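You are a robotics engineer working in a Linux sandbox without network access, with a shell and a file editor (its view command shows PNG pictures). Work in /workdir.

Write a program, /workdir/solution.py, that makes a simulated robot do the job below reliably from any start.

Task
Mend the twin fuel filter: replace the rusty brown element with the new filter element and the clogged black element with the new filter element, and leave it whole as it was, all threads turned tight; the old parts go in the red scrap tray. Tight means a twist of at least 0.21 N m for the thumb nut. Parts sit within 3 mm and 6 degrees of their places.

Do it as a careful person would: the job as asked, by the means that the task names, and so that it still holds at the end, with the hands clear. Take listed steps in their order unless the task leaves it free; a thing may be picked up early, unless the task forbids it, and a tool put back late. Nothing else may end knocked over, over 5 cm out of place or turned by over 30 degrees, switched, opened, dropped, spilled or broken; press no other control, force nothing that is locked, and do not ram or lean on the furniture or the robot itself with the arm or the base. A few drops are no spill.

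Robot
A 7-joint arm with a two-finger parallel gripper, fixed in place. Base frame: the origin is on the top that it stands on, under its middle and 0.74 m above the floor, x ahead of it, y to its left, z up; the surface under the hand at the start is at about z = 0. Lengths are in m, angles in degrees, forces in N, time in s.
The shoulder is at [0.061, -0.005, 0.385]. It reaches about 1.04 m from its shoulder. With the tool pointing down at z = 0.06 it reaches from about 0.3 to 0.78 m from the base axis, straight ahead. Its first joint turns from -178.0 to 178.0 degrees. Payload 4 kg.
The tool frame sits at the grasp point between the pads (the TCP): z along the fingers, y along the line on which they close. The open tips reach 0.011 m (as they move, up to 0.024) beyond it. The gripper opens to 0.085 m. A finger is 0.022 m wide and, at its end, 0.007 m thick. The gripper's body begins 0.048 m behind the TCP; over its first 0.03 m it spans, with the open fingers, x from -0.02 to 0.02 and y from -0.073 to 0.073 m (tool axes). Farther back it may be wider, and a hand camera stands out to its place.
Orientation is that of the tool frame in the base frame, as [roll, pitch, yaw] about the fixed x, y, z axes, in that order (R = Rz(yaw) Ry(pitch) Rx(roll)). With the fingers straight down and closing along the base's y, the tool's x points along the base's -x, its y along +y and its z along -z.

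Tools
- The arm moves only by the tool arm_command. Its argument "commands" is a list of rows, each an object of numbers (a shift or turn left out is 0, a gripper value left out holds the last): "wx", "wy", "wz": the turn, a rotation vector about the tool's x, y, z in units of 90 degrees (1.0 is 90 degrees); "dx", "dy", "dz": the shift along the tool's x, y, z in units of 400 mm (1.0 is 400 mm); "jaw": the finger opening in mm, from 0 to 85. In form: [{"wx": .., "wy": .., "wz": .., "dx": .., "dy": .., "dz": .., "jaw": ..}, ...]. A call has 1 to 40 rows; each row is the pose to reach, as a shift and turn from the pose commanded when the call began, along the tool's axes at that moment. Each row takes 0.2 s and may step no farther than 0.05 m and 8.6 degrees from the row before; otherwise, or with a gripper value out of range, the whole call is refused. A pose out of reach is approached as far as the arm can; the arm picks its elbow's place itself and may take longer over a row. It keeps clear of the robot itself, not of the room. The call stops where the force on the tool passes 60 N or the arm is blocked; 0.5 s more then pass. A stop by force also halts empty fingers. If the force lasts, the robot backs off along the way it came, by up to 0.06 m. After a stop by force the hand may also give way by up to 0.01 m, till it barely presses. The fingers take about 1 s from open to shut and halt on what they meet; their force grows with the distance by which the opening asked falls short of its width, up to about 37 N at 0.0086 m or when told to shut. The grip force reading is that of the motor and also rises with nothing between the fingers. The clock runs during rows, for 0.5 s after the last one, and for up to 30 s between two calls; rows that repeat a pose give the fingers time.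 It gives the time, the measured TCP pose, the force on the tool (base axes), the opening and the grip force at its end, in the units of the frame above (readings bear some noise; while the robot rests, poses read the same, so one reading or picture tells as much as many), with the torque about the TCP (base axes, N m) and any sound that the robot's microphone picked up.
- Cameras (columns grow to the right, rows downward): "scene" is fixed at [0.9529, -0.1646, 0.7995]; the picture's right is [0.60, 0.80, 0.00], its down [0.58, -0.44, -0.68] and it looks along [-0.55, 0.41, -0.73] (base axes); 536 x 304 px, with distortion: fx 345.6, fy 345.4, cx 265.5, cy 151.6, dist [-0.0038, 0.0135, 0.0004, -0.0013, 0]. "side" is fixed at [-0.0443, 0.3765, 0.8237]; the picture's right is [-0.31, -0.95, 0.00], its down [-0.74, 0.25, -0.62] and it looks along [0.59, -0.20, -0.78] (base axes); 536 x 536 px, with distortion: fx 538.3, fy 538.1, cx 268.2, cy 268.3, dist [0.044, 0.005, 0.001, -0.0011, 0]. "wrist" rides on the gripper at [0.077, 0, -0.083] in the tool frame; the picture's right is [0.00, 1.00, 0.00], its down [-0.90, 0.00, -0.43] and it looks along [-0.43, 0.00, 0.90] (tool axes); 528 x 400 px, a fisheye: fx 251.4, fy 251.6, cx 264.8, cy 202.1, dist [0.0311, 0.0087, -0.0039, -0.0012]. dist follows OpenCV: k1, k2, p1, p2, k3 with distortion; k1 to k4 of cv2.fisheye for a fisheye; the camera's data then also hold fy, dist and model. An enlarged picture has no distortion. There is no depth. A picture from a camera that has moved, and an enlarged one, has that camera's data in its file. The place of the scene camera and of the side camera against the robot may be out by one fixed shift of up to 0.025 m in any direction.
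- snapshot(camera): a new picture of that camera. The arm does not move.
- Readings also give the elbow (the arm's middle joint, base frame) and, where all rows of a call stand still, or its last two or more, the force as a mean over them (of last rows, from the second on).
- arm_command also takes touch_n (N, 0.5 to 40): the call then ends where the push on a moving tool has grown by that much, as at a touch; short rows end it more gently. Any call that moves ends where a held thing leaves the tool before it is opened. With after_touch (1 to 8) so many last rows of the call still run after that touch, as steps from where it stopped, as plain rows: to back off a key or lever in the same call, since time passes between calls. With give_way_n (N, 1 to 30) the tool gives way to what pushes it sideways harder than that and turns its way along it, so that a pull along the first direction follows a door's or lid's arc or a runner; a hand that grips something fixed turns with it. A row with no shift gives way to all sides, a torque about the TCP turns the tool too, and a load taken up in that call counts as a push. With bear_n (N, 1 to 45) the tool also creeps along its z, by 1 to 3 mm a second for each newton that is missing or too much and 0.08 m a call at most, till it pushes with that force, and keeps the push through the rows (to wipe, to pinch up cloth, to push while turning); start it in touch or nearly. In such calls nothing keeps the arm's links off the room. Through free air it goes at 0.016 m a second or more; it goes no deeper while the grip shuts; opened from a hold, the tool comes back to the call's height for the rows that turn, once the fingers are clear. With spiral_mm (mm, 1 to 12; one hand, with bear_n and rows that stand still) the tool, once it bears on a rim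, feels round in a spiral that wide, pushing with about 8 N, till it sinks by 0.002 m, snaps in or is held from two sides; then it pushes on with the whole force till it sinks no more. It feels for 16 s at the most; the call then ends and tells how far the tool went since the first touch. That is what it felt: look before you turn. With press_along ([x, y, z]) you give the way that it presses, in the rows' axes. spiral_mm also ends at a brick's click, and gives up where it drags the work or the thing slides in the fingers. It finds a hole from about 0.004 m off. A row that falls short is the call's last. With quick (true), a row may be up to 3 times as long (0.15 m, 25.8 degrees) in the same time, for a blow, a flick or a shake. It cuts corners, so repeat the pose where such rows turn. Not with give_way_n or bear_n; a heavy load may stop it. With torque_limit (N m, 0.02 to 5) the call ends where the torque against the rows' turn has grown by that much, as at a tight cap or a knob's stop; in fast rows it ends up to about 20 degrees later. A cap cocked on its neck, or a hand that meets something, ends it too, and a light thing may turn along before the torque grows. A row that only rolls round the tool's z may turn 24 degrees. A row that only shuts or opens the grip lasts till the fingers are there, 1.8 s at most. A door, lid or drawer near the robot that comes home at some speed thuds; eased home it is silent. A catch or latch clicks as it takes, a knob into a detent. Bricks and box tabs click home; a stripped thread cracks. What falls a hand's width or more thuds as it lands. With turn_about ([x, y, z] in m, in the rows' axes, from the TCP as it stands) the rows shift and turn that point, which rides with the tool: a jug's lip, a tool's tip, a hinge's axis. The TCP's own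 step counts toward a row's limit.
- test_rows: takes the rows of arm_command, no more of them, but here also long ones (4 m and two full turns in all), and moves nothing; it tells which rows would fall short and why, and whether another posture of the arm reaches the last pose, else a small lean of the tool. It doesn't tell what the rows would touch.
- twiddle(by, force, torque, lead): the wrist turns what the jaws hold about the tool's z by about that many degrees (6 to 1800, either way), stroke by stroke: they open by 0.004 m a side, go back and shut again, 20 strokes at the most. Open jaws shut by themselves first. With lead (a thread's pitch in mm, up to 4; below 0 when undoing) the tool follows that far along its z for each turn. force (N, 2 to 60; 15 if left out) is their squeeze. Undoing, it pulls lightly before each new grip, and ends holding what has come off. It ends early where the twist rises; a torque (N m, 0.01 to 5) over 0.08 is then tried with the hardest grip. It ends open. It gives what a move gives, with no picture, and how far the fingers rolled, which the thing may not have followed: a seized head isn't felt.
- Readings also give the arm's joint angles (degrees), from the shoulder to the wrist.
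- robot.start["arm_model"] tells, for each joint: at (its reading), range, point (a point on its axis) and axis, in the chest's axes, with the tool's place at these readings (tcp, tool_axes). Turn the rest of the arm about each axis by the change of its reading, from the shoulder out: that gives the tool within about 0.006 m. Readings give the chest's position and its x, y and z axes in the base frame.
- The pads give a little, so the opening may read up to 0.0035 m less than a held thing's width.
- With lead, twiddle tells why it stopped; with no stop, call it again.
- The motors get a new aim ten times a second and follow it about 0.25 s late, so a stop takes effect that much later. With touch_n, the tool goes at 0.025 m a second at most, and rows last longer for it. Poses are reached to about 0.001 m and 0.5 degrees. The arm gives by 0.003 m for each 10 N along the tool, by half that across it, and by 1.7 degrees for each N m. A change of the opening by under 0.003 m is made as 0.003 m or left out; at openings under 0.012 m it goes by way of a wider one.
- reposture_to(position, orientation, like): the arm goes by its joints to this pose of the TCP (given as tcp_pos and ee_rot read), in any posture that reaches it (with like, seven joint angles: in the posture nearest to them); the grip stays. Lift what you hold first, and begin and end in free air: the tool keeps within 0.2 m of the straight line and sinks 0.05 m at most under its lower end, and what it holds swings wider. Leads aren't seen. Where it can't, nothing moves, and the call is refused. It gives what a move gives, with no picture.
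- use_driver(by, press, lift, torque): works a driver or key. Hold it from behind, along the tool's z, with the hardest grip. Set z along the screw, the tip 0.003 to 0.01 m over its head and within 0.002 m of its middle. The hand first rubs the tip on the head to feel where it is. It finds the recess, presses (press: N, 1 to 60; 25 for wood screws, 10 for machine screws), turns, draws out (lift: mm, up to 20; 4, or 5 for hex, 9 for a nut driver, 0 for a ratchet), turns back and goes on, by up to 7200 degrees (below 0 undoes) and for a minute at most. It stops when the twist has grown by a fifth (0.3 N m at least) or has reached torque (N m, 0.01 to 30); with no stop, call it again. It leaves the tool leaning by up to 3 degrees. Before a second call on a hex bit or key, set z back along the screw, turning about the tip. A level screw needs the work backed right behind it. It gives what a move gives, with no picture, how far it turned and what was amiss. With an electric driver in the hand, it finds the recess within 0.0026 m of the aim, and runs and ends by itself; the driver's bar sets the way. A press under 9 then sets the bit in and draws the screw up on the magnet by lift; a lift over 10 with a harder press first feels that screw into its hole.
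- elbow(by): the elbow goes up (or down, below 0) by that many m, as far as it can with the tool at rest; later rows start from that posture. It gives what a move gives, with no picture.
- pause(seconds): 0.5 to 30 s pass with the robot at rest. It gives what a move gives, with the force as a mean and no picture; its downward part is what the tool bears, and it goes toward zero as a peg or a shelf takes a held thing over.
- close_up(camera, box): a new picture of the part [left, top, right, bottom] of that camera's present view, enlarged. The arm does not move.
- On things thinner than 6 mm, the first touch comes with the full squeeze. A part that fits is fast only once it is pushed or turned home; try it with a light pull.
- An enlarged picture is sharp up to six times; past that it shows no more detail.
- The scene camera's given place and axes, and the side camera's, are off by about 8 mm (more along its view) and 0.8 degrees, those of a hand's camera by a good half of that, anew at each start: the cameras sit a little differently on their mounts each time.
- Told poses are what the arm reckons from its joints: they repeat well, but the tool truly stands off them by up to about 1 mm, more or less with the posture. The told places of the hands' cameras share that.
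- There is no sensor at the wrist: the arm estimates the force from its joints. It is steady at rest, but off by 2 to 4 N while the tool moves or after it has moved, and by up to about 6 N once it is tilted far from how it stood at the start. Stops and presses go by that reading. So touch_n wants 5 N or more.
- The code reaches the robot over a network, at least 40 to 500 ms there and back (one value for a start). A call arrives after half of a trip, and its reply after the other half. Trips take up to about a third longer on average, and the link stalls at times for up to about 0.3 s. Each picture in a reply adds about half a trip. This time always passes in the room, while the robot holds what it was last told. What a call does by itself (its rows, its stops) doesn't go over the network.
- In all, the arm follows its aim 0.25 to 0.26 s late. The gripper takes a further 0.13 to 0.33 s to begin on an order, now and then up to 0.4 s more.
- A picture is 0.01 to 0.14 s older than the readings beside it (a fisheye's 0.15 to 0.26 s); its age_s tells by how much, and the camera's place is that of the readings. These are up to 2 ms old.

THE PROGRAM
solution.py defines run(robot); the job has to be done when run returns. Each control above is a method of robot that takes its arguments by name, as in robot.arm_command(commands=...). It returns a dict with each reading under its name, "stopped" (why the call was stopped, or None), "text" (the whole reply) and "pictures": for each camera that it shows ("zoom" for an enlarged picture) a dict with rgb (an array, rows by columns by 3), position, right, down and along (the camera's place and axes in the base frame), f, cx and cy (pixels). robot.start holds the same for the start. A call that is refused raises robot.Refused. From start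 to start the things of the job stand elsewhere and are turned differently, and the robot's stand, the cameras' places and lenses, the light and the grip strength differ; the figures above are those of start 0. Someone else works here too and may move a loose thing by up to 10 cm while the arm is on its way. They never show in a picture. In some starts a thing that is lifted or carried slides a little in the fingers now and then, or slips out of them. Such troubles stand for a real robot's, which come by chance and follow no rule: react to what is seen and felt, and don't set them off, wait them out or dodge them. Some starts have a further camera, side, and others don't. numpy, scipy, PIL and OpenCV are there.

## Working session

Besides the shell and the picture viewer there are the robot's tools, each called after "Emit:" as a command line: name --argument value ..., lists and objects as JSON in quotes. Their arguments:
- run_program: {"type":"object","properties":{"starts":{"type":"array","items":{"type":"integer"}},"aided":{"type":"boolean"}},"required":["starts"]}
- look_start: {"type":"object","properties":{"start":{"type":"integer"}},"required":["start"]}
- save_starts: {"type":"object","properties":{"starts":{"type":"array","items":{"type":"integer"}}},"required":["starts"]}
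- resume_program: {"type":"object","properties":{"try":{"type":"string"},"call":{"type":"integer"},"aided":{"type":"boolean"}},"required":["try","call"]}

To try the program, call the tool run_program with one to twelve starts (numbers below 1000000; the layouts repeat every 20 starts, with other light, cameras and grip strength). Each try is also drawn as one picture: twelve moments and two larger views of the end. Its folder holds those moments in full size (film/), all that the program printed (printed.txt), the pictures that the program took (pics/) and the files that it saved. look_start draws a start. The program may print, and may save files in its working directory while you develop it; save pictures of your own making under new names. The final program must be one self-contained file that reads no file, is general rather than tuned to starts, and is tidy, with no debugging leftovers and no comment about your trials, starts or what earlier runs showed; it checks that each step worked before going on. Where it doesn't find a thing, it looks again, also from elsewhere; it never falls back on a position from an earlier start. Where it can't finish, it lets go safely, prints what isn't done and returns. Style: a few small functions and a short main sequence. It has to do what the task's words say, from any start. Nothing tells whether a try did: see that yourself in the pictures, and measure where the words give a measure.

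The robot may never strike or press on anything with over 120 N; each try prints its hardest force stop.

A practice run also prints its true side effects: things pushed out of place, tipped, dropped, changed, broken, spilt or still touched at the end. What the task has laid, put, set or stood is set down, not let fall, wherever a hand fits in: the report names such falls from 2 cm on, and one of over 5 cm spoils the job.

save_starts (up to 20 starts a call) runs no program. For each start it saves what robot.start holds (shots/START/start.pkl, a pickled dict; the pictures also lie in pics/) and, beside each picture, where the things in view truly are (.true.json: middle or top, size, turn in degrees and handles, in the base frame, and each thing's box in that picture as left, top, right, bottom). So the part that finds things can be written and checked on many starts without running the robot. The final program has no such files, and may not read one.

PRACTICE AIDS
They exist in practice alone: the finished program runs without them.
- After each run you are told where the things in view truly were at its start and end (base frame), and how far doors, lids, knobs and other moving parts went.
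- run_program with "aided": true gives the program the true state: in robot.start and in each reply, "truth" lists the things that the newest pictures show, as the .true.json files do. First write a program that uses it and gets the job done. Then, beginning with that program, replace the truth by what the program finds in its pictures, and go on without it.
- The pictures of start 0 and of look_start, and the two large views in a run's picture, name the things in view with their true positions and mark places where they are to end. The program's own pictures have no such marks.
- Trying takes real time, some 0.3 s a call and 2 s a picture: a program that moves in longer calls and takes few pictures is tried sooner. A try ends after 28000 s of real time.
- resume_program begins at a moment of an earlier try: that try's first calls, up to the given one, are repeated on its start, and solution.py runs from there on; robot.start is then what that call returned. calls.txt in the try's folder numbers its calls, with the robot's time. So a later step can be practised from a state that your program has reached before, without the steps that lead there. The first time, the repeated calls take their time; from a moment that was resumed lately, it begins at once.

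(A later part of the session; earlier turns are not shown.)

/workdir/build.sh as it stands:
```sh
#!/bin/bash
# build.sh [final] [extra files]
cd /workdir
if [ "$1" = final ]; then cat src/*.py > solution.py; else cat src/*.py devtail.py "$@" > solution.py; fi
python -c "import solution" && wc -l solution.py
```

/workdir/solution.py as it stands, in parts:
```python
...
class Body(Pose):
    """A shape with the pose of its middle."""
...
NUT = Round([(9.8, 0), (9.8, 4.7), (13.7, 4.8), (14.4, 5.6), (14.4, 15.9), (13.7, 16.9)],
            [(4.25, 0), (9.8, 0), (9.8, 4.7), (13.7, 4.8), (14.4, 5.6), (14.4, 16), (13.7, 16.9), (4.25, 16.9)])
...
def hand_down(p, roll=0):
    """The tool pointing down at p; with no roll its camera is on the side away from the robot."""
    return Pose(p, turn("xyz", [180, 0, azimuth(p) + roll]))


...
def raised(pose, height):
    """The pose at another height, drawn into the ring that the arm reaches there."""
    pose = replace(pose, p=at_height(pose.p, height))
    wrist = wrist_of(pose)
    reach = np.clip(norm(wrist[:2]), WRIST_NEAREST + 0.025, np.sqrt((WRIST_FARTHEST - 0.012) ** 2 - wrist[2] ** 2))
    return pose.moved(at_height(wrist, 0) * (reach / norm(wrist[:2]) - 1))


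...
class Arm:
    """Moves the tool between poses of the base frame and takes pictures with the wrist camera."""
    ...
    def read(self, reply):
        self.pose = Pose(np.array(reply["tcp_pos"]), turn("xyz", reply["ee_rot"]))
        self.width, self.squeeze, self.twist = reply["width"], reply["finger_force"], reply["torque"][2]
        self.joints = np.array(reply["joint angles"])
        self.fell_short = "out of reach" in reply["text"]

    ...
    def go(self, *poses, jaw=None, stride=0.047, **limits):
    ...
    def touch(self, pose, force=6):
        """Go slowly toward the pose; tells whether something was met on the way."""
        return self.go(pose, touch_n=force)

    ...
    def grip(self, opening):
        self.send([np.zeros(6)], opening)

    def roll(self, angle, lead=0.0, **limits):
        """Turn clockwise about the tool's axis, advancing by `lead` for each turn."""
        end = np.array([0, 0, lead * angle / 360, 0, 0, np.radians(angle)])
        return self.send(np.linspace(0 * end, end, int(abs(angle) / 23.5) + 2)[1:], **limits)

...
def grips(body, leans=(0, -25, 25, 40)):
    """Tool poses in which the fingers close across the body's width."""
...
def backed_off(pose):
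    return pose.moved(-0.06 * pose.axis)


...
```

Emit:
run_program --starts '[212,213,214,215,216,217,218,219,320,341,362,383]' --aided false

```text
start 212: the program ran to its end; ended at 973 s after 498 calls; force stops 0; side effects: none; picture: runs/029_start212/film.png
truly, at the start (base frame, m): clamp bar middle [0.48, 0.255, 0.155], turned 0.0 degrees; new filter element middle [0.414, 0.405, 0.042], turned -173.0 degrees; filter bowl middle [0.434, 0.255, 0.134], turned 0.0 degrees; new filter element middle [0.256, 0.265, 0.044], turned 163.0 degrees; filter bowl middle [0.526, 0.255, 0.134], turned 0.0 degrees; thumb nut middle [0.434, 0.255, 0.167], turned 0.0 degrees; thumb nut middle [0.526, 0.255, 0.167], turned 0.0 degrees; rusty brown element middle [0.434, 0.255, 0.094], turned 0.0 degrees; clogged black element middle [0.526, 0.255, 0.094], turned 0.0 degrees; scrap top [0.725, 0.33, 0.016], turned 0.0 degrees
truly, at the end (base frame, m): clamp bar middle [0.48, 0.256, 0.155], turned 0.0 degrees; new filter element middle [0.435, 0.255, 0.094], turned 172.0 degrees; filter bowl middle [0.435, 0.256, 0.133], turned 0.0 degrees; new filter element middle [0.527, 0.255, 0.094], turned 42.0 degrees; filter bowl middle [0.527, 0.255, 0.133], turned -1.0 degrees; thumb nut middle [0.434, 0.255, 0.167], turned 57.0 degrees; thumb nut middle [0.526, 0.255, 0.167], turned 73.0 degrees; rusty brown element middle [0.672, 0.351, 0.046], turned 75.0 degrees; clogged black element middle [0.723, 0.312, 0.046], turned 1.0 degrees; scrap top [0.725, 0.33, 0.016], turned 0.0 degrees; red scrap tray middle [0.725, 0.33, 0.026], turned 0.0 degrees; twin filter head middle [0.48, 0.255, 0.095], turned 0.0 degrees; filter board middle [0.48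, 0.295, 0.007], turned 0.0 degrees; leaflet middle [0.49, 0.571, 0.133], turned 6.0 degrees

start 213: the program ran to its end; ended at 983 s after 530 calls; force stops 0; side effects: none; picture: runs/029_start213/film.png
truly, at the start (base frame, m): clamp bar middle [0.484, -0.124, 0.155], turned -45.0 degrees; new filter element middle [0.399, 0.081, 0.043], turned 41.0 degrees; filter bowl middle [0.452, -0.091, 0.134], turned -45.0 degrees; new filter element middle [0.347, -0.036, 0.044], turned -108.0 degrees; filter bowl middle [0.517, -0.156, 0.133], turned -45.0 degrees; thumb nut middle [0.452, -0.091, 0.167], turned -45.0 degrees; thumb nut middle [0.517, -0.156, 0.167], turned -45.0 degrees; rusty brown element middle [0.452, -0.091, 0.094], turned -45.0 degrees; clogged black element middle [0.517, -0.156, 0.094], turned -45.0 degrees; scrap top [0.711, -0.244, 0.016], turned -45.0 degrees; leaflet middle [0.644, 0.148, 0.133], turned -48.0 degrees; twin filter head middle [0.484, -0.124, 0.095], turned -45.0 degrees
truly, at the end (base frame, m): clamp bar middle [0.485, -0.124, 0.155], turned -45.0 degrees; new filter element middle [0.518, -0.158, 0.094], turned -49.0 degrees; filter bowl middle [0.453, -0.092, 0.133], turned -32.0 degrees; new filter element middle [0.452, -0.092, 0.094], turned -92.0 degrees; filter bowl middle [0.518, -0.158, 0.133], turned -45.0 degrees; thumb nut middle [0.453, -0.092, 0.167], turned 30.0 degrees; thumb nut middle [0.518, -0.158, 0.167], turned 37.0 degrees; rusty brown element middle [0.688, -0.193, 0.046], turned 30.0 degrees; clogged black element middle [0.697, -0.257, 0.046], turned -75.0 degrees; scrap top [0.711, -0.244, 0.016], turned -45.0 degrees; red scrap tray middle [0.711, -0.244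, 0.026], turned -45.0 degrees; twin filter head middle [0.485, -0.125, 0.095], turned -45.0 degrees; filter board middle [0.513, -0.096, 0.007], turned -45.0 degrees
The first thumb nut slipped from the fingers and has to be picked up again

start 214: the program ran to its end; ended at 1341 s after 621 calls; force stops 0; side effects: none; picture: runs/029_start214/film.png
truly, at the start (base frame, m): clamp bar middle [0.43, 0.205, 0.155], turned 0.0 degrees; new filter element middle [0.208, 0.26, 0.044], turned -48.0 degrees; filter bowl middle [0.384, 0.205, 0.134], turned 0.0 degrees; new filter element middle [0.108, 0.348, 0.042], turned -19.0 degrees; filter bowl middle [0.476, 0.205, 0.134], turned 0.0 degrees; thumb nut middle [0.384, 0.205, 0.167], turned 0.0 degrees; thumb nut middle [0.476, 0.205, 0.167], turned 0.0 degrees; rusty brown element middle [0.384, 0.205, 0.094], turned 0.0 degrees; clogged black element middle [0.476, 0.205, 0.094], turned 0.0 degrees; scrap top [0.675, 0.28, 0.016], turned 0.0 degrees
truly, at the end (base frame, m): clamp bar middle [0.429, 0.205, 0.155], turned 0.0 degrees; new filter element middle [0.476, 0.205, 0.094], turned -154.0 degrees; filter bowl middle [0.383, 0.204, 0.133], turned 0.0 degrees; new filter element middle [0.384, 0.205, 0.094], turned -16.0 degrees; filter bowl middle [0.475, 0.205, 0.133], turned -161.0 degrees; thumb nut middle [0.384, 0.205, 0.167], turned 61.0 degrees; thumb nut middle [0.476, 0.205, 0.167], turned 98.0 degrees; rusty brown element middle [0.62, 0.301, 0.046], turned 69.0 degrees; clogged black element middle [0.673, 0.26, 0.046], turned -45.0 degrees; scrap top [0.675, 0.28, 0.016], turned 0.0 degrees; red scrap tray middle [0.675, 0.28, 0.026], turned 0.0 degrees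; twin filter head middle [0.43, 0.205, 0.095], turned 0.0 degrees; leaflet middle [0.487, 0.549, 0.133], turned -8.0 degrees; filter board middle [0.43, 0.245, 0.007], turned 0.0 degrees
The first new element slipped from the fingers and has to be picked up again
The second bowl slipped from the fingers and has to be picked up again
The second bowl slipped from the fingers and has to be picked up again

start 215: the program ran to its end; ended at 1090 s after 526 calls; force stops 0; side effects: none; picture: runs/029_start215/film.png
truly, at the start (base frame, m): clamp bar middle [0.48, 0.205, 0.155], turned 0.0 degrees; new filter element middle [0.278, 0.372, 0.042], turned 18.0 degrees; filter bowl middle [0.434, 0.205, 0.134], turned 0.0 degrees; new filter element middle [0.312, 0.258, 0.044], turned 12.0 degrees; filter bowl middle [0.526, 0.205, 0.134], turned 0.0 degrees; thumb nut middle [0.434, 0.205, 0.167], turned 0.0 degrees; thumb nut middle [0.526, 0.205, 0.167], turned 0.0 degrees; rusty brown element middle [0.434, 0.205, 0.094], turned 0.0 degrees; clogged black element middle [0.526, 0.205, 0.094], turned 0.0 degrees; scrap top [0.725, 0.28, 0.016], turned 0.0 degrees; twin filter head middle [0.48, 0.205, 0.095], turned 0.0 degrees; filter board middle [0.48, 0.245, 0.007], turned 0.0 degrees
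truly, at the end (base frame, m): clamp bar middle [0.48, 0.205, 0.155], turned 0.0 degrees; new filter element middle [0.527, 0.204, 0.094], turned 11.0 degrees; filter bowl middle [0.435, 0.205, 0.133], turned -4.0 degrees; new filter element middle [0.435, 0.205, 0.094], turned 41.0 degrees; filter bowl middle [0.527, 0.205, 0.133], turned 0.0 degrees; thumb nut middle [0.435, 0.205, 0.167], turned 14.0 degrees; thumb nut middle [0.527, 0.205, 0.167], turned 80.0 degrees; rusty brown element middle [0.734, 0.284, 0.046], turned 75.0 degrees; clogged black element middle [0.672, 0.301, 0.046], turned -135.0 degrees; scrap top [0.725, 0.28, 0.016], turned 0.0 degrees; red scrap tray middle [0.725, 0.28, 0.026], turned 0.0 degrees; twin filter head middle [0.481, 0.205, 0.095], turned 0.0 degrees; filter board middle [0.48, 0.245, 0.007], turned 0.0 degrees; leaflet middle [0.57, 0.571, 0.133], turned 3.0 degrees
The second new element slipped from the fingers and has to be picked up again

start 216: the program ran to its end; ended at 993 s after 526 calls; force stops 0; side effects: none; picture: runs/029_start216/film.png
truly, at the start (base frame, m): clamp bar middle [0.484, -0.124, 0.155], turned -45.0 degrees; new filter element middle [0.524, 0.02, 0.042], turned 155.0 degrees; filter bowl middle [0.452, -0.091, 0.134], turned -45.0 degrees; new filter element middle [0.362, 0.202, 0.042], turned -138.0 degrees; filter bowl middle [0.517, -0.156, 0.134], turned -45.0 degrees; thumb nut middle [0.452, -0.091, 0.167], turned -45.0 degrees; thumb nut middle [0.517, -0.156, 0.167], turned -45.0 degrees; rusty brown element middle [0.452, -0.091, 0.094], turned -45.0 degrees; clogged black element middle [0.517, -0.156, 0.094], turned -45.0 degrees; scrap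 top [0.711, -0.244, 0.016], turned -45.0 degrees
truly, at the end (base frame, m): clamp bar middle [0.484, -0.124, 0.155], turned -45.0 degrees; new filter element middle [0.451, -0.092, 0.094], turned -131.0 degrees; filter bowl middle [0.451, -0.091, 0.133], turned -60.0 degrees; new filter element middle [0.516, -0.157, 0.094], turned -138.0 degrees; filter bowl middle [0.516, -0.156, 0.133], turned -40.0 degrees; thumb nut middle [0.451, -0.091, 0.167], turned -20.0 degrees; thumb nut middle [0.516, -0.156, 0.167], turned 34.0 degrees; rusty brown element middle [0.686, -0.192, 0.046], turned 24.0 degrees; clogged black element middle [0.694, -0.258, 0.046], turned -72.0 degrees; scrap top [0.71, -0.244, 0.016], turned -45.0 degrees; red scrap tray middle [0.71, -0.244, 0.026], turned -45.0 degrees; twin filter head middle [0.483, -0.124, 0.095], turned -45.0 degrees; filter board middle [0.512, -0.096, 0.007], turned -45.0 degrees
The second bowl slipped from the fingers and has to be picked up again

start 217: the program ran to its end; ended at 976 s after 505 calls; force stops 0; side effects: none; picture: runs/029_start217/film.png
truly, at the start (base frame, m): clamp bar middle [0.484, -0.124, 0.155], turned -45.0 degrees; new filter element middle [0.511, 0.007, 0.042], turned -67.0 degrees; filter bowl middle [0.452, -0.091, 0.134], turned -45.0 degrees; new filter element middle [0.337, -0.033, 0.044], turned 110.0 degrees; filter bowl middle [0.517, -0.156, 0.133], turned -45.0 degrees; thumb nut middle [0.452, -0.091, 0.167], turned -45.0 degrees; thumb nut middle [0.517, -0.156, 0.167], turned -45.0 degrees; rusty brown element middle [0.452, -0.091, 0.094], turned -45.0 degrees; clogged black element middle [0.517, -0.156, 0.094], turned -45.0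 degrees; scrap top [0.711, -0.244, 0.016], turned -45.0 degrees; twin filter head middle [0.484, -0.124, 0.095], turned -45.0 degrees
truly, at the end (base frame, m): clamp bar middle [0.486, -0.124, 0.155], turned -45.0 degrees; new filter element middle [0.453, -0.092, 0.094], turned 7.0 degrees; filter bowl middle [0.452, -0.092, 0.133], turned -45.0 degrees; new filter element middle [0.518, -0.156, 0.094], turned 140.0 degrees; filter bowl middle [0.518, -0.156, 0.133], turned -45.0 degrees; thumb nut middle [0.453, -0.091, 0.167], turned -10.0 degrees; thumb nut middle [0.518, -0.157, 0.167], turned 36.0 degrees; rusty brown element middle [0.687, -0.191, 0.046], turned 30.0 degrees; clogged black element middle [0.696, -0.257, 0.046], turned 15.0 degrees; scrap top [0.711, -0.244, 0.016], turned -45.0 degrees; red scrap tray middle [0.711, -0.244, 0.026], turned -45.0 degrees; twin filter head middle [0.485, -0.124, 0.095], turned -45.0 degrees; filter board middle [0.513, -0.096, 0.007], turned -45.0 degrees

start 218: the program ran to its end; ended at 967 s after 499 calls; force stops 0; side effects: none; picture: runs/029_start218/film.png
truly, at the start (base frame, m): clamp bar middle [0.48, 0.255, 0.155], turned 0.0 degrees; new filter element middle [0.457, 0.405, 0.042], turned 129.0 degrees; filter bowl middle [0.434, 0.255, 0.134], turned 0.0 degrees; new filter element middle [0.321, 0.296, 0.044], turned 74.0 degrees; filter bowl middle [0.526, 0.255, 0.134], turned 0.0 degrees; thumb nut middle [0.434, 0.255, 0.167], turned 0.0 degrees; thumb nut middle [0.526, 0.255, 0.167], turned 0.0 degrees; rusty brown element middle [0.434, 0.255, 0.094], turned 0.0 degrees; clogged black element middle [0.526, 0.255, 0.094], turned 0.0 degrees;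 scrap top [0.725, 0.33, 0.016], turned 0.0 degrees
truly, at the end (base frame, m): clamp bar middle [0.479, 0.255, 0.155], turned 0.0 degrees; new filter element middle [0.525, 0.255, 0.094], turned -110.0 degrees; filter bowl middle [0.433, 0.255, 0.133], turned 0.0 degrees; new filter element middle [0.434, 0.255, 0.094], turned 119.0 degrees; filter bowl middle [0.526, 0.256, 0.133], turned 0.0 degrees; thumb nut middle [0.434, 0.255, 0.167], turned 73.0 degrees; thumb nut middle [0.526, 0.255, 0.167], turned 112.0 degrees; rusty brown element middle [0.671, 0.35, 0.046], turned 72.0 degrees; clogged black element middle [0.724, 0.31, 0.046], turned -120.0 degrees; scrap top [0.725, 0.33, 0.016], turned 0.0 degrees; red scrap tray middle [0.725, 0.33, 0.026], turned 0.0 degrees; twin filter head middle [0.48, 0.255, 0.095], turned 0.0 degrees; filter board middle [0.48, 0.295, 0.007], turned 0.0 degrees; leaflet middle [0.543, 0.606, 0.133], turned 6.0 degrees

start 219: the program ran to its end; ended at 1171 s after 525 calls; force stops 0; side effects: none; picture: runs/029_start219/film.png
truly, at the start (base frame, m): clamp bar middle [0.43, 0.255, 0.155], turned 0.0 degrees; new filter element middle [0.383, 0.424, 0.042], turned 54.0 degrees; filter bowl middle [0.384, 0.255, 0.134], turned 0.0 degrees; new filter element middle [0.178, 0.285, 0.044], turned -93.0 degrees; filter bowl middle [0.476, 0.255, 0.134], turned 0.0 degrees; thumb nut middle [0.384, 0.255, 0.167], turned 0.0 degrees; thumb nut middle [0.476, 0.255, 0.167], turned 0.0 degrees; rusty brown element middle [0.384, 0.255, 0.094], turned 0.0 degrees; clogged black element middle [0.476, 0.255, 0.094], turned 0.0 degrees; scrap top [0.675, 0.33, 0.016], turned 0.0 degrees
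truly, at the end (base frame, m): clamp bar middle [0.431, 0.255, 0.155], turned 0.0 degrees; new filter element middle [0.385, 0.255, 0.094], turned 68.0 degrees; filter bowl middle [0.385, 0.254, 0.133], turned 0.0 degrees; new filter element middle [0.478, 0.254, 0.094], turned 146.0 degrees; filter bowl middle [0.477, 0.254, 0.133], turned -3.0 degrees; thumb nut middle [0.385, 0.255, 0.167], turned 135.0 degrees; thumb nut middle [0.477, 0.255, 0.167], turned 58.0 degrees; rusty brown element middle [0.629, 0.351, 0.046], turned 90.0 degrees; clogged black element middle [0.677, 0.311, 0.046], turned 46.0 degrees; scrap top [0.678, 0.33, 0.016], turned 0.0 degrees; red scrap tray middle [0.678, 0.33, 0.026], turned 0.0 degrees; twin filter head middle [0.431, 0.255, 0.095], turned 0.0 degrees; filter board middle [0.43, 0.295, 0.007], turned 0.0 degrees; leaflet middle [0.477, 0.598, 0.133], turned 0.0 degrees

start 320: the program ran to its end; ended at 990 s after 534 calls; force stops 0; side effects: none; picture: runs/029_start320/film.png
truly, at the start (base frame, m): clamp bar middle [0.48, 0.205, 0.155], turned 0.0 degrees; new filter element middle [0.386, 0.374, 0.042], turned -61.0 degrees; filter bowl middle [0.434, 0.205, 0.134], turned 0.0 degrees; new filter element middle [0.218, 0.285, 0.043], turned -56.0 degrees; filter bowl middle [0.526, 0.205, 0.134], turned 0.0 degrees; thumb nut middle [0.434, 0.205, 0.167], turned 0.0 degrees; thumb nut middle [0.526, 0.205, 0.167], turned 0.0 degrees; rusty brown element middle [0.434, 0.205, 0.094], turned 0.0 degrees; clogged black element middle [0.526, 0.205, 0.094], turned 0.0 degrees; scrap top [0.725, 0.28, 0.016], turned 0.0 degrees; leaflet middle [0.438, 0.554, 0.133], turned 5.0 degrees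; twin filter head middle [0.48, 0.205, 0.095], turned 0.0 degrees; filter board middle [0.48, 0.245, 0.007], turned 0.0 degrees
truly, at the end (base frame, m): clamp bar middle [0.48, 0.206, 0.155], turned 0.0 degrees; new filter element middle [0.435, 0.206, 0.094], turned 43.0 degrees; filter bowl middle [0.435, 0.206, 0.133], turned -1.0 degrees; new filter element middle [0.527, 0.206, 0.094], turned -146.0 degrees; filter bowl middle [0.527, 0.206, 0.133], turned 0.0 degrees; thumb nut middle [0.435, 0.206, 0.167], turned 61.0 degrees; thumb nut middle [0.527, 0.205, 0.167], turned 70.0 degrees; rusty brown element middle [0.673, 0.302, 0.046], turned 75.0 degrees; clogged black element middle [0.723, 0.261, 0.046], turned 45.0 degrees; scrap top [0.725, 0.28, 0.016], turned 0.0 degrees; red scrap tray middle [0.725, 0.28, 0.026], turned 0.0 degrees; twin filter head middle [0.481, 0.205, 0.095], turned 0.0 degrees; filter board middle [0.48, 0.245, 0.007], turned 0.0 degrees

start 341: the program ran to its end; ended at 993 s after 501 calls; force stops 0; side effects: none; picture: runs/029_start341/film.png
truly, at the start (base frame, m): clamp bar middle [0.48, 0.205, 0.155], turned 0.0 degrees; new filter element middle [0.222, 0.25, 0.044], turned 70.0 degrees; filter bowl middle [0.434, 0.205, 0.134], turned 0.0 degrees; new filter element middle [0.225, 0.377, 0.042], turned -89.0 degrees; filter bowl middle [0.526, 0.205, 0.134], turned 0.0 degrees; thumb nut middle [0.434, 0.205, 0.167], turned 0.0 degrees; thumb nut middle [0.526, 0.205, 0.167], turned 0.0 degrees; rusty brown element middle [0.434, 0.205, 0.094], turned 0.0 degrees; clogged black element middle [0.526, 0.205, 0.094], turned 0.0 degrees; scrap top [0.725, 0.28, 0.016], turned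 0.0 degrees; twin filter head middle [0.48, 0.205, 0.095], turned 0.0 degrees; filter board middle [0.48, 0.245, 0.007], turned 0.0 degrees
truly, at the end (base frame, m): clamp bar middle [0.479, 0.205, 0.155], turned 0.0 degrees; new filter element middle [0.526, 0.206, 0.094], turned -51.0 degrees; filter bowl middle [0.434, 0.206, 0.133], turned 0.0 degrees; new filter element middle [0.434, 0.206, 0.094], turned -119.0 degrees; filter bowl middle [0.527, 0.205, 0.133], turned 0.0 degrees; thumb nut middle [0.434, 0.205, 0.167], turned 69.0 degrees; thumb nut middle [0.526, 0.205, 0.167], turned 107.0 degrees; rusty brown element middle [0.671, 0.301, 0.046], turned 75.0 degrees; clogged black element middle [0.723, 0.261, 0.046], turned -15.0 degrees; scrap top [0.725, 0.28, 0.016], turned 0.0 degrees; red scrap tray middle [0.725, 0.28, 0.026], turned 0.0 degrees; twin filter head middle [0.48, 0.205, 0.095], turned 0.0 degrees; filter board middle [0.48, 0.245, 0.007], turned 0.0 degrees; leaflet middle [0.489, 0.519, 0.133], turned -2.0 degrees

start 362: the program ran to its end; ended at 1082 s after 522 calls; force stops 0; side effects: none; picture: runs/029_start362/film.png
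truly, at the start (base frame, m): clamp bar middle [0.484, -0.124, 0.155], turned -45.0 degrees; new filter element middle [0.315, 0.18, 0.042], turned 132.0 degrees; filter bowl middle [0.452, -0.091, 0.134], turned -45.0 degrees; new filter element middle [0.449, 0.108, 0.042], turned -57.0 degrees; filter bowl middle [0.517, -0.156, 0.134], turned -45.0 degrees; thumb nut middle [0.452, -0.091, 0.167], turned -45.0 degrees; thumb nut middle [0.517, -0.156, 0.167], turned -45.0 degrees; rusty brown element middle [0.452, -0.091, 0.094], turned -45.0 degrees; clogged black element middle [0.517, -0.156, 0.094], turned -45.0 degrees; scrap top [0.711, -0.244, 0.016], turned -45.0 degrees; twin filter head middle [0.484, -0.124, 0.095], turned -45.0 degrees; filter board middle [0.513, -0.096, 0.007], turned -45.0 degrees; red scrap tray middle [0.711, -0.244, 0.026], turned -45.0 degrees
truly, at the end (base frame, m): clamp bar middle [0.486, -0.124, 0.155], turned -45.0 degrees; new filter element middle [0.454, -0.091, 0.094], turned 146.0 degrees; filter bowl middle [0.454, -0.091, 0.133], turned -45.0 degrees; new filter element middle [0.518, -0.157, 0.094], turned -118.0 degrees; filter bowl middle [0.519, -0.156, 0.133], turned -46.0 degrees; thumb nut middle [0.453, -0.091, 0.167], turned -68.0 degrees; thumb nut middle [0.518, -0.156, 0.167], turned 17.0 degrees; rusty brown element middle [0.688, -0.192, 0.046], turned 30.0 degrees; clogged black element middle [0.697, -0.256, 0.046], turned 15.0 degrees; scrap top [0.711, -0.244, 0.016], turned -45.0 degrees; red scrap tray middle [0.711, -0.244, 0.026], turned -45.0 degrees; twin filter head middle [0.486, -0.124, 0.095], turned -45.0 degrees; filter board middle [0.513, -0.096, 0.007], turned -45.0 degrees

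start 383: the program ran to its end; ended at 1088 s after 562 calls; force stops 0; side effects: none; picture: runs/029_start383/film.png
truly, at the start (base frame, m): clamp bar middle [0.43, 0.255, 0.155], turned 0.0 degrees; new filter element middle [0.196, 0.341, 0.043], turned -38.0 degrees; filter bowl middle [0.384, 0.255, 0.134], turned 0.0 degrees; new filter element middle [0.361, 0.445, 0.038], turned -153.0 degrees; filter bowl middle [0.476, 0.255, 0.134], turned 0.0 degrees; thumb nut middle [0.384, 0.255, 0.167], turned 0.0 degrees; thumb nut middle [0.476, 0.255, 0.167], turned 0.0 degrees; rusty brown element middle [0.384, 0.255, 0.094], turned 0.0 degrees; clogged black element middle [0.476, 0.255, 0.094], turned 0.0 degrees; scrap top [0.675, 0.33, 0.016], turned 0.0 degrees; twin filter head middle [0.43, 0.255, 0.095], turned 0.0 degrees; filter board middle [0.43, 0.295, 0.007], turned 0.0 degrees; red scrap tray middle [0.675, 0.33, 0.026], turned 0.0 degrees
truly, at the end (base frame, m): clamp bar middle [0.43, 0.255, 0.155], turned 0.0 degrees; new filter element middle [0.475, 0.255, 0.094], turned -158.0 degrees; filter bowl middle [0.383, 0.255, 0.133], turned -1.0 degrees; new filter element middle [0.384, 0.256, 0.094], turned 7.0 degrees; filter bowl middle [0.475, 0.255, 0.133], turned -2.0 degrees; thumb nut middle [0.384, 0.255, 0.167], turned 53.0 degrees; thumb nut middle [0.476, 0.255, 0.167], turned 84.0 degrees; rusty brown element middle [0.625, 0.351, 0.046], turned 91.0 degrees; clogged black element middle [0.674, 0.309, 0.046], turned -30.0 degrees; scrap top [0.675, 0.33, 0.016], turned 0.0 degrees; red scrap tray middle [0.675, 0.33, 0.026], turned 0.0 degrees; twin filter head middle [0.43, 0.255, 0.095],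 turned 0.0 degrees; filter board middle [0.43, 0.295, 0.007], turned 0.0 degrees
The second bowl slipped from the fingers and has to be picked up again
```

```bash
cd /workdir && cat > x_check.py <<'EOF'


def run(robot):
    shot = robot.snapshot(camera="wrist")
    arm = Arm.__new__(Arm)
    arm.robot = robot
    arm.read(robot.pause(seconds=0.5))
    nuts = [t for t in shot["truth"] if "nut" in t["name"]]
    print([(np.round(t["centre"], 4).tolist(), t["yaw"]) for t in nuts])
    for t in nuts:
        body = Body(np.array(t["centre"]), np.eye(3), NUT)
        pose = hand_down(next(grips(body)).p, 40)
        arm.go(raised(pose, 0.33), backed_off(pose), jaw=0.047)
        arm.touch(pose, 8)
        def steps(n):
            out = []
            for _ in range(n):
                arm.roll(4)
                out.append(arm.twist)
            return out
        idle = steps(6)
        arm.grip(0)
        held = steps(14)
        print("idle", idle, "held", held, "mean rise %.2f" % (np.mean(held[2:]) - np.mean(idle)))
        arm.grip(0.047)
        arm.go(raised(arm.pose, 0.33))
EOF
cat src/*.py x_check.py > solution.py; tail -2 runs/029_start362/calls.txt runs/029_start219/calls.txt 2>/dev/null || (tail -n2 runs/029_start362/calls.txt; tail -n2 runs/029_start219/calls.txt)
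```

```text
521 1080.8 s arm_command
522 1082.2 s arm_command
524 1169.2 s arm_command
525 1170.5 s arm_command
```

Emit:
resume_program --try "029_start362" --call 522 --aided true

```text
start 362: the program ran to its end; ended at 1150 s after 52 calls; force stops 0; side effects: none; picture: runs/030_start362/film.png
truly, at the start (base frame, m): clamp bar middle [0.484, -0.124, 0.155], turned -45.0 degrees; new filter element middle [0.315, 0.18, 0.042], turned 132.0 degrees; filter bowl middle [0.452, -0.091, 0.134], turned -45.0 degrees; new filter element middle [0.449, 0.108, 0.042], turned -57.0 degrees; filter bowl middle [0.517, -0.156, 0.134], turned -45.0 degrees; thumb nut middle [0.452, -0.091, 0.167], turned -45.0 degrees; thumb nut middle [0.517, -0.156, 0.167], turned -45.0 degrees; rusty brown element middle [0.452, -0.091, 0.094], turned -45.0 degrees; clogged black element middle [0.517, -0.156, 0.094], turned -45.0 degrees; scrap top [0.711, -0.244, 0.016], turned -45.0 degrees; twin filter head middle [0.484, -0.124, 0.095], turned -45.0 degrees; filter board middle [0.513, -0.096, 0.007], turned -45.0 degrees; red scrap tray middle [0.711, -0.244, 0.026], turned -45.0 degrees
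truly, at the end (base frame, m): clamp bar middle [0.486, -0.124, 0.155], turned -45.0 degrees; new filter element middle [0.454, -0.091, 0.094], turned 146.0 degrees; filter bowl middle [0.454, -0.091, 0.133], turned -46.0 degrees; new filter element middle [0.518, -0.157, 0.094], turned -118.0 degrees; filter bowl middle [0.519, -0.157, 0.133], turned -46.0 degrees; thumb nut middle [0.453, -0.091, 0.167], turned -70.0 degrees; thumb nut middle [0.518, -0.157, 0.167], turned 16.0 degrees; rusty brown element middle [0.688, -0.192, 0.046], turned 30.0 degrees; clogged black element middle [0.697, -0.256, 0.046], turned 15.0 degrees; scrap top [0.711, -0.244, 0.016], turned -45.0 degrees; twin filter head middle [0.486, -0.124, 0.095], turned -45.0 degrees; filter board middle [0.513, -0.096, 0.007], turned -45.0 degrees; red scrap tray middle [0.711, -0.244, 0.026], turned -45.0 degrees; leaflet middle [0.759, 0.127, 0.133], turned -44.0 degrees
[([0.453, -0.091, 0.167], -68.0), ([0.518, -0.156, 0.167], 17.0)]
idle [0.08, 0.29, 0.13, 0.13, 0.1, -0.01] held [0.5, 0.36, 0.19, 0.34, 0.25, -0.1, 0.33, 0.63, 0.6, 0.5, 0.34, 0.33, 0.28, 0.17] mean rise 0.20
idle [0.14, 0.18, 0.08, 0.03, 0.15, 0.18] held [0.48, 0.25, 0.37, 0.36, 0.42, 0.49, 0.75, 0.78, 0.53, 0.5, 0.29, 0.29, 0.15, 0.33] mean rise 0.31
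```

Emit:
resume_program --try "029_start219" --call 525 --aided true

```text
start 219: the program ran to its end; ended at 1245 s after 52 calls; force stops 0; side effects: none; picture: runs/031_start219/film.png
truly, at the start (base frame, m): clamp bar middle [0.43, 0.255, 0.155], turned 0.0 degrees; new filter element middle [0.383, 0.424, 0.042], turned 54.0 degrees; filter bowl middle [0.384, 0.255, 0.134], turned 0.0 degrees; new filter element middle [0.178, 0.285, 0.044], turned -93.0 degrees; filter bowl middle [0.476, 0.255, 0.134], turned 0.0 degrees; thumb nut middle [0.384, 0.255, 0.167], turned 0.0 degrees; thumb nut middle [0.476, 0.255, 0.167], turned 0.0 degrees; rusty brown element middle [0.384, 0.255, 0.094], turned 0.0 degrees; clogged black element middle [0.476, 0.255, 0.094], turned 0.0 degrees; scrap top [0.675, 0.33, 0.016], turned 0.0 degrees
truly, at the end (base frame, m): clamp bar middle [0.431, 0.255, 0.155], turned 0.0 degrees; new filter element middle [0.385, 0.255, 0.094], turned 68.0 degrees; filter bowl middle [0.385, 0.254, 0.133], turned 0.0 degrees; new filter element middle [0.478, 0.254, 0.094], turned 146.0 degrees; filter bowl middle [0.477, 0.254, 0.133], turned -3.0 degrees; thumb nut middle [0.385, 0.255, 0.167], turned 134.0 degrees; thumb nut middle [0.477, 0.255, 0.167], turned 56.0 degrees; rusty brown element middle [0.629, 0.351, 0.046], turned 90.0 degrees; clogged black element middle [0.677, 0.311, 0.046], turned 46.0 degrees; scrap top [0.678, 0.33, 0.016], turned 0.0 degrees; twin filter head middle [0.431, 0.255, 0.095], turned 0.0 degrees; filter board middle [0.43, 0.295, 0.007], turned 0.0 degrees; red scrap tray middle [0.678, 0.33, 0.026], turned 0.0 degrees; leaflet middle [0.477, 0.598, 0.133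], turned 0.0 degrees
[([0.385, 0.255, 0.167], 135.0), ([0.477, 0.255, 0.167], 58.0)]
idle [0.07, 0.13, -0.02, -0.05, -0.04, -0.12] held [0.33, 0.28, 0.11, 0.11, -0.07, 0.22, 0.49, 0.46, 0.29, 0.17, 0.17, 0.23, 0.17, 0.26] mean rise 0.22
idle [0.07, 0.03, 0.01, -0.06, 0.05, 0.04] held [0.26, 0.38, 0.29, 0.35, 0.35, 0.3, 0.14, 0.05, 0.27, 0.54, 0.44, 0.38, 0.39, 0.24] mean rise 0.29
```

```bash
cd /workdir && ./build.sh final && cmp solution.py solution_029.py && echo same
```

```text
1404 solution.py
same
```

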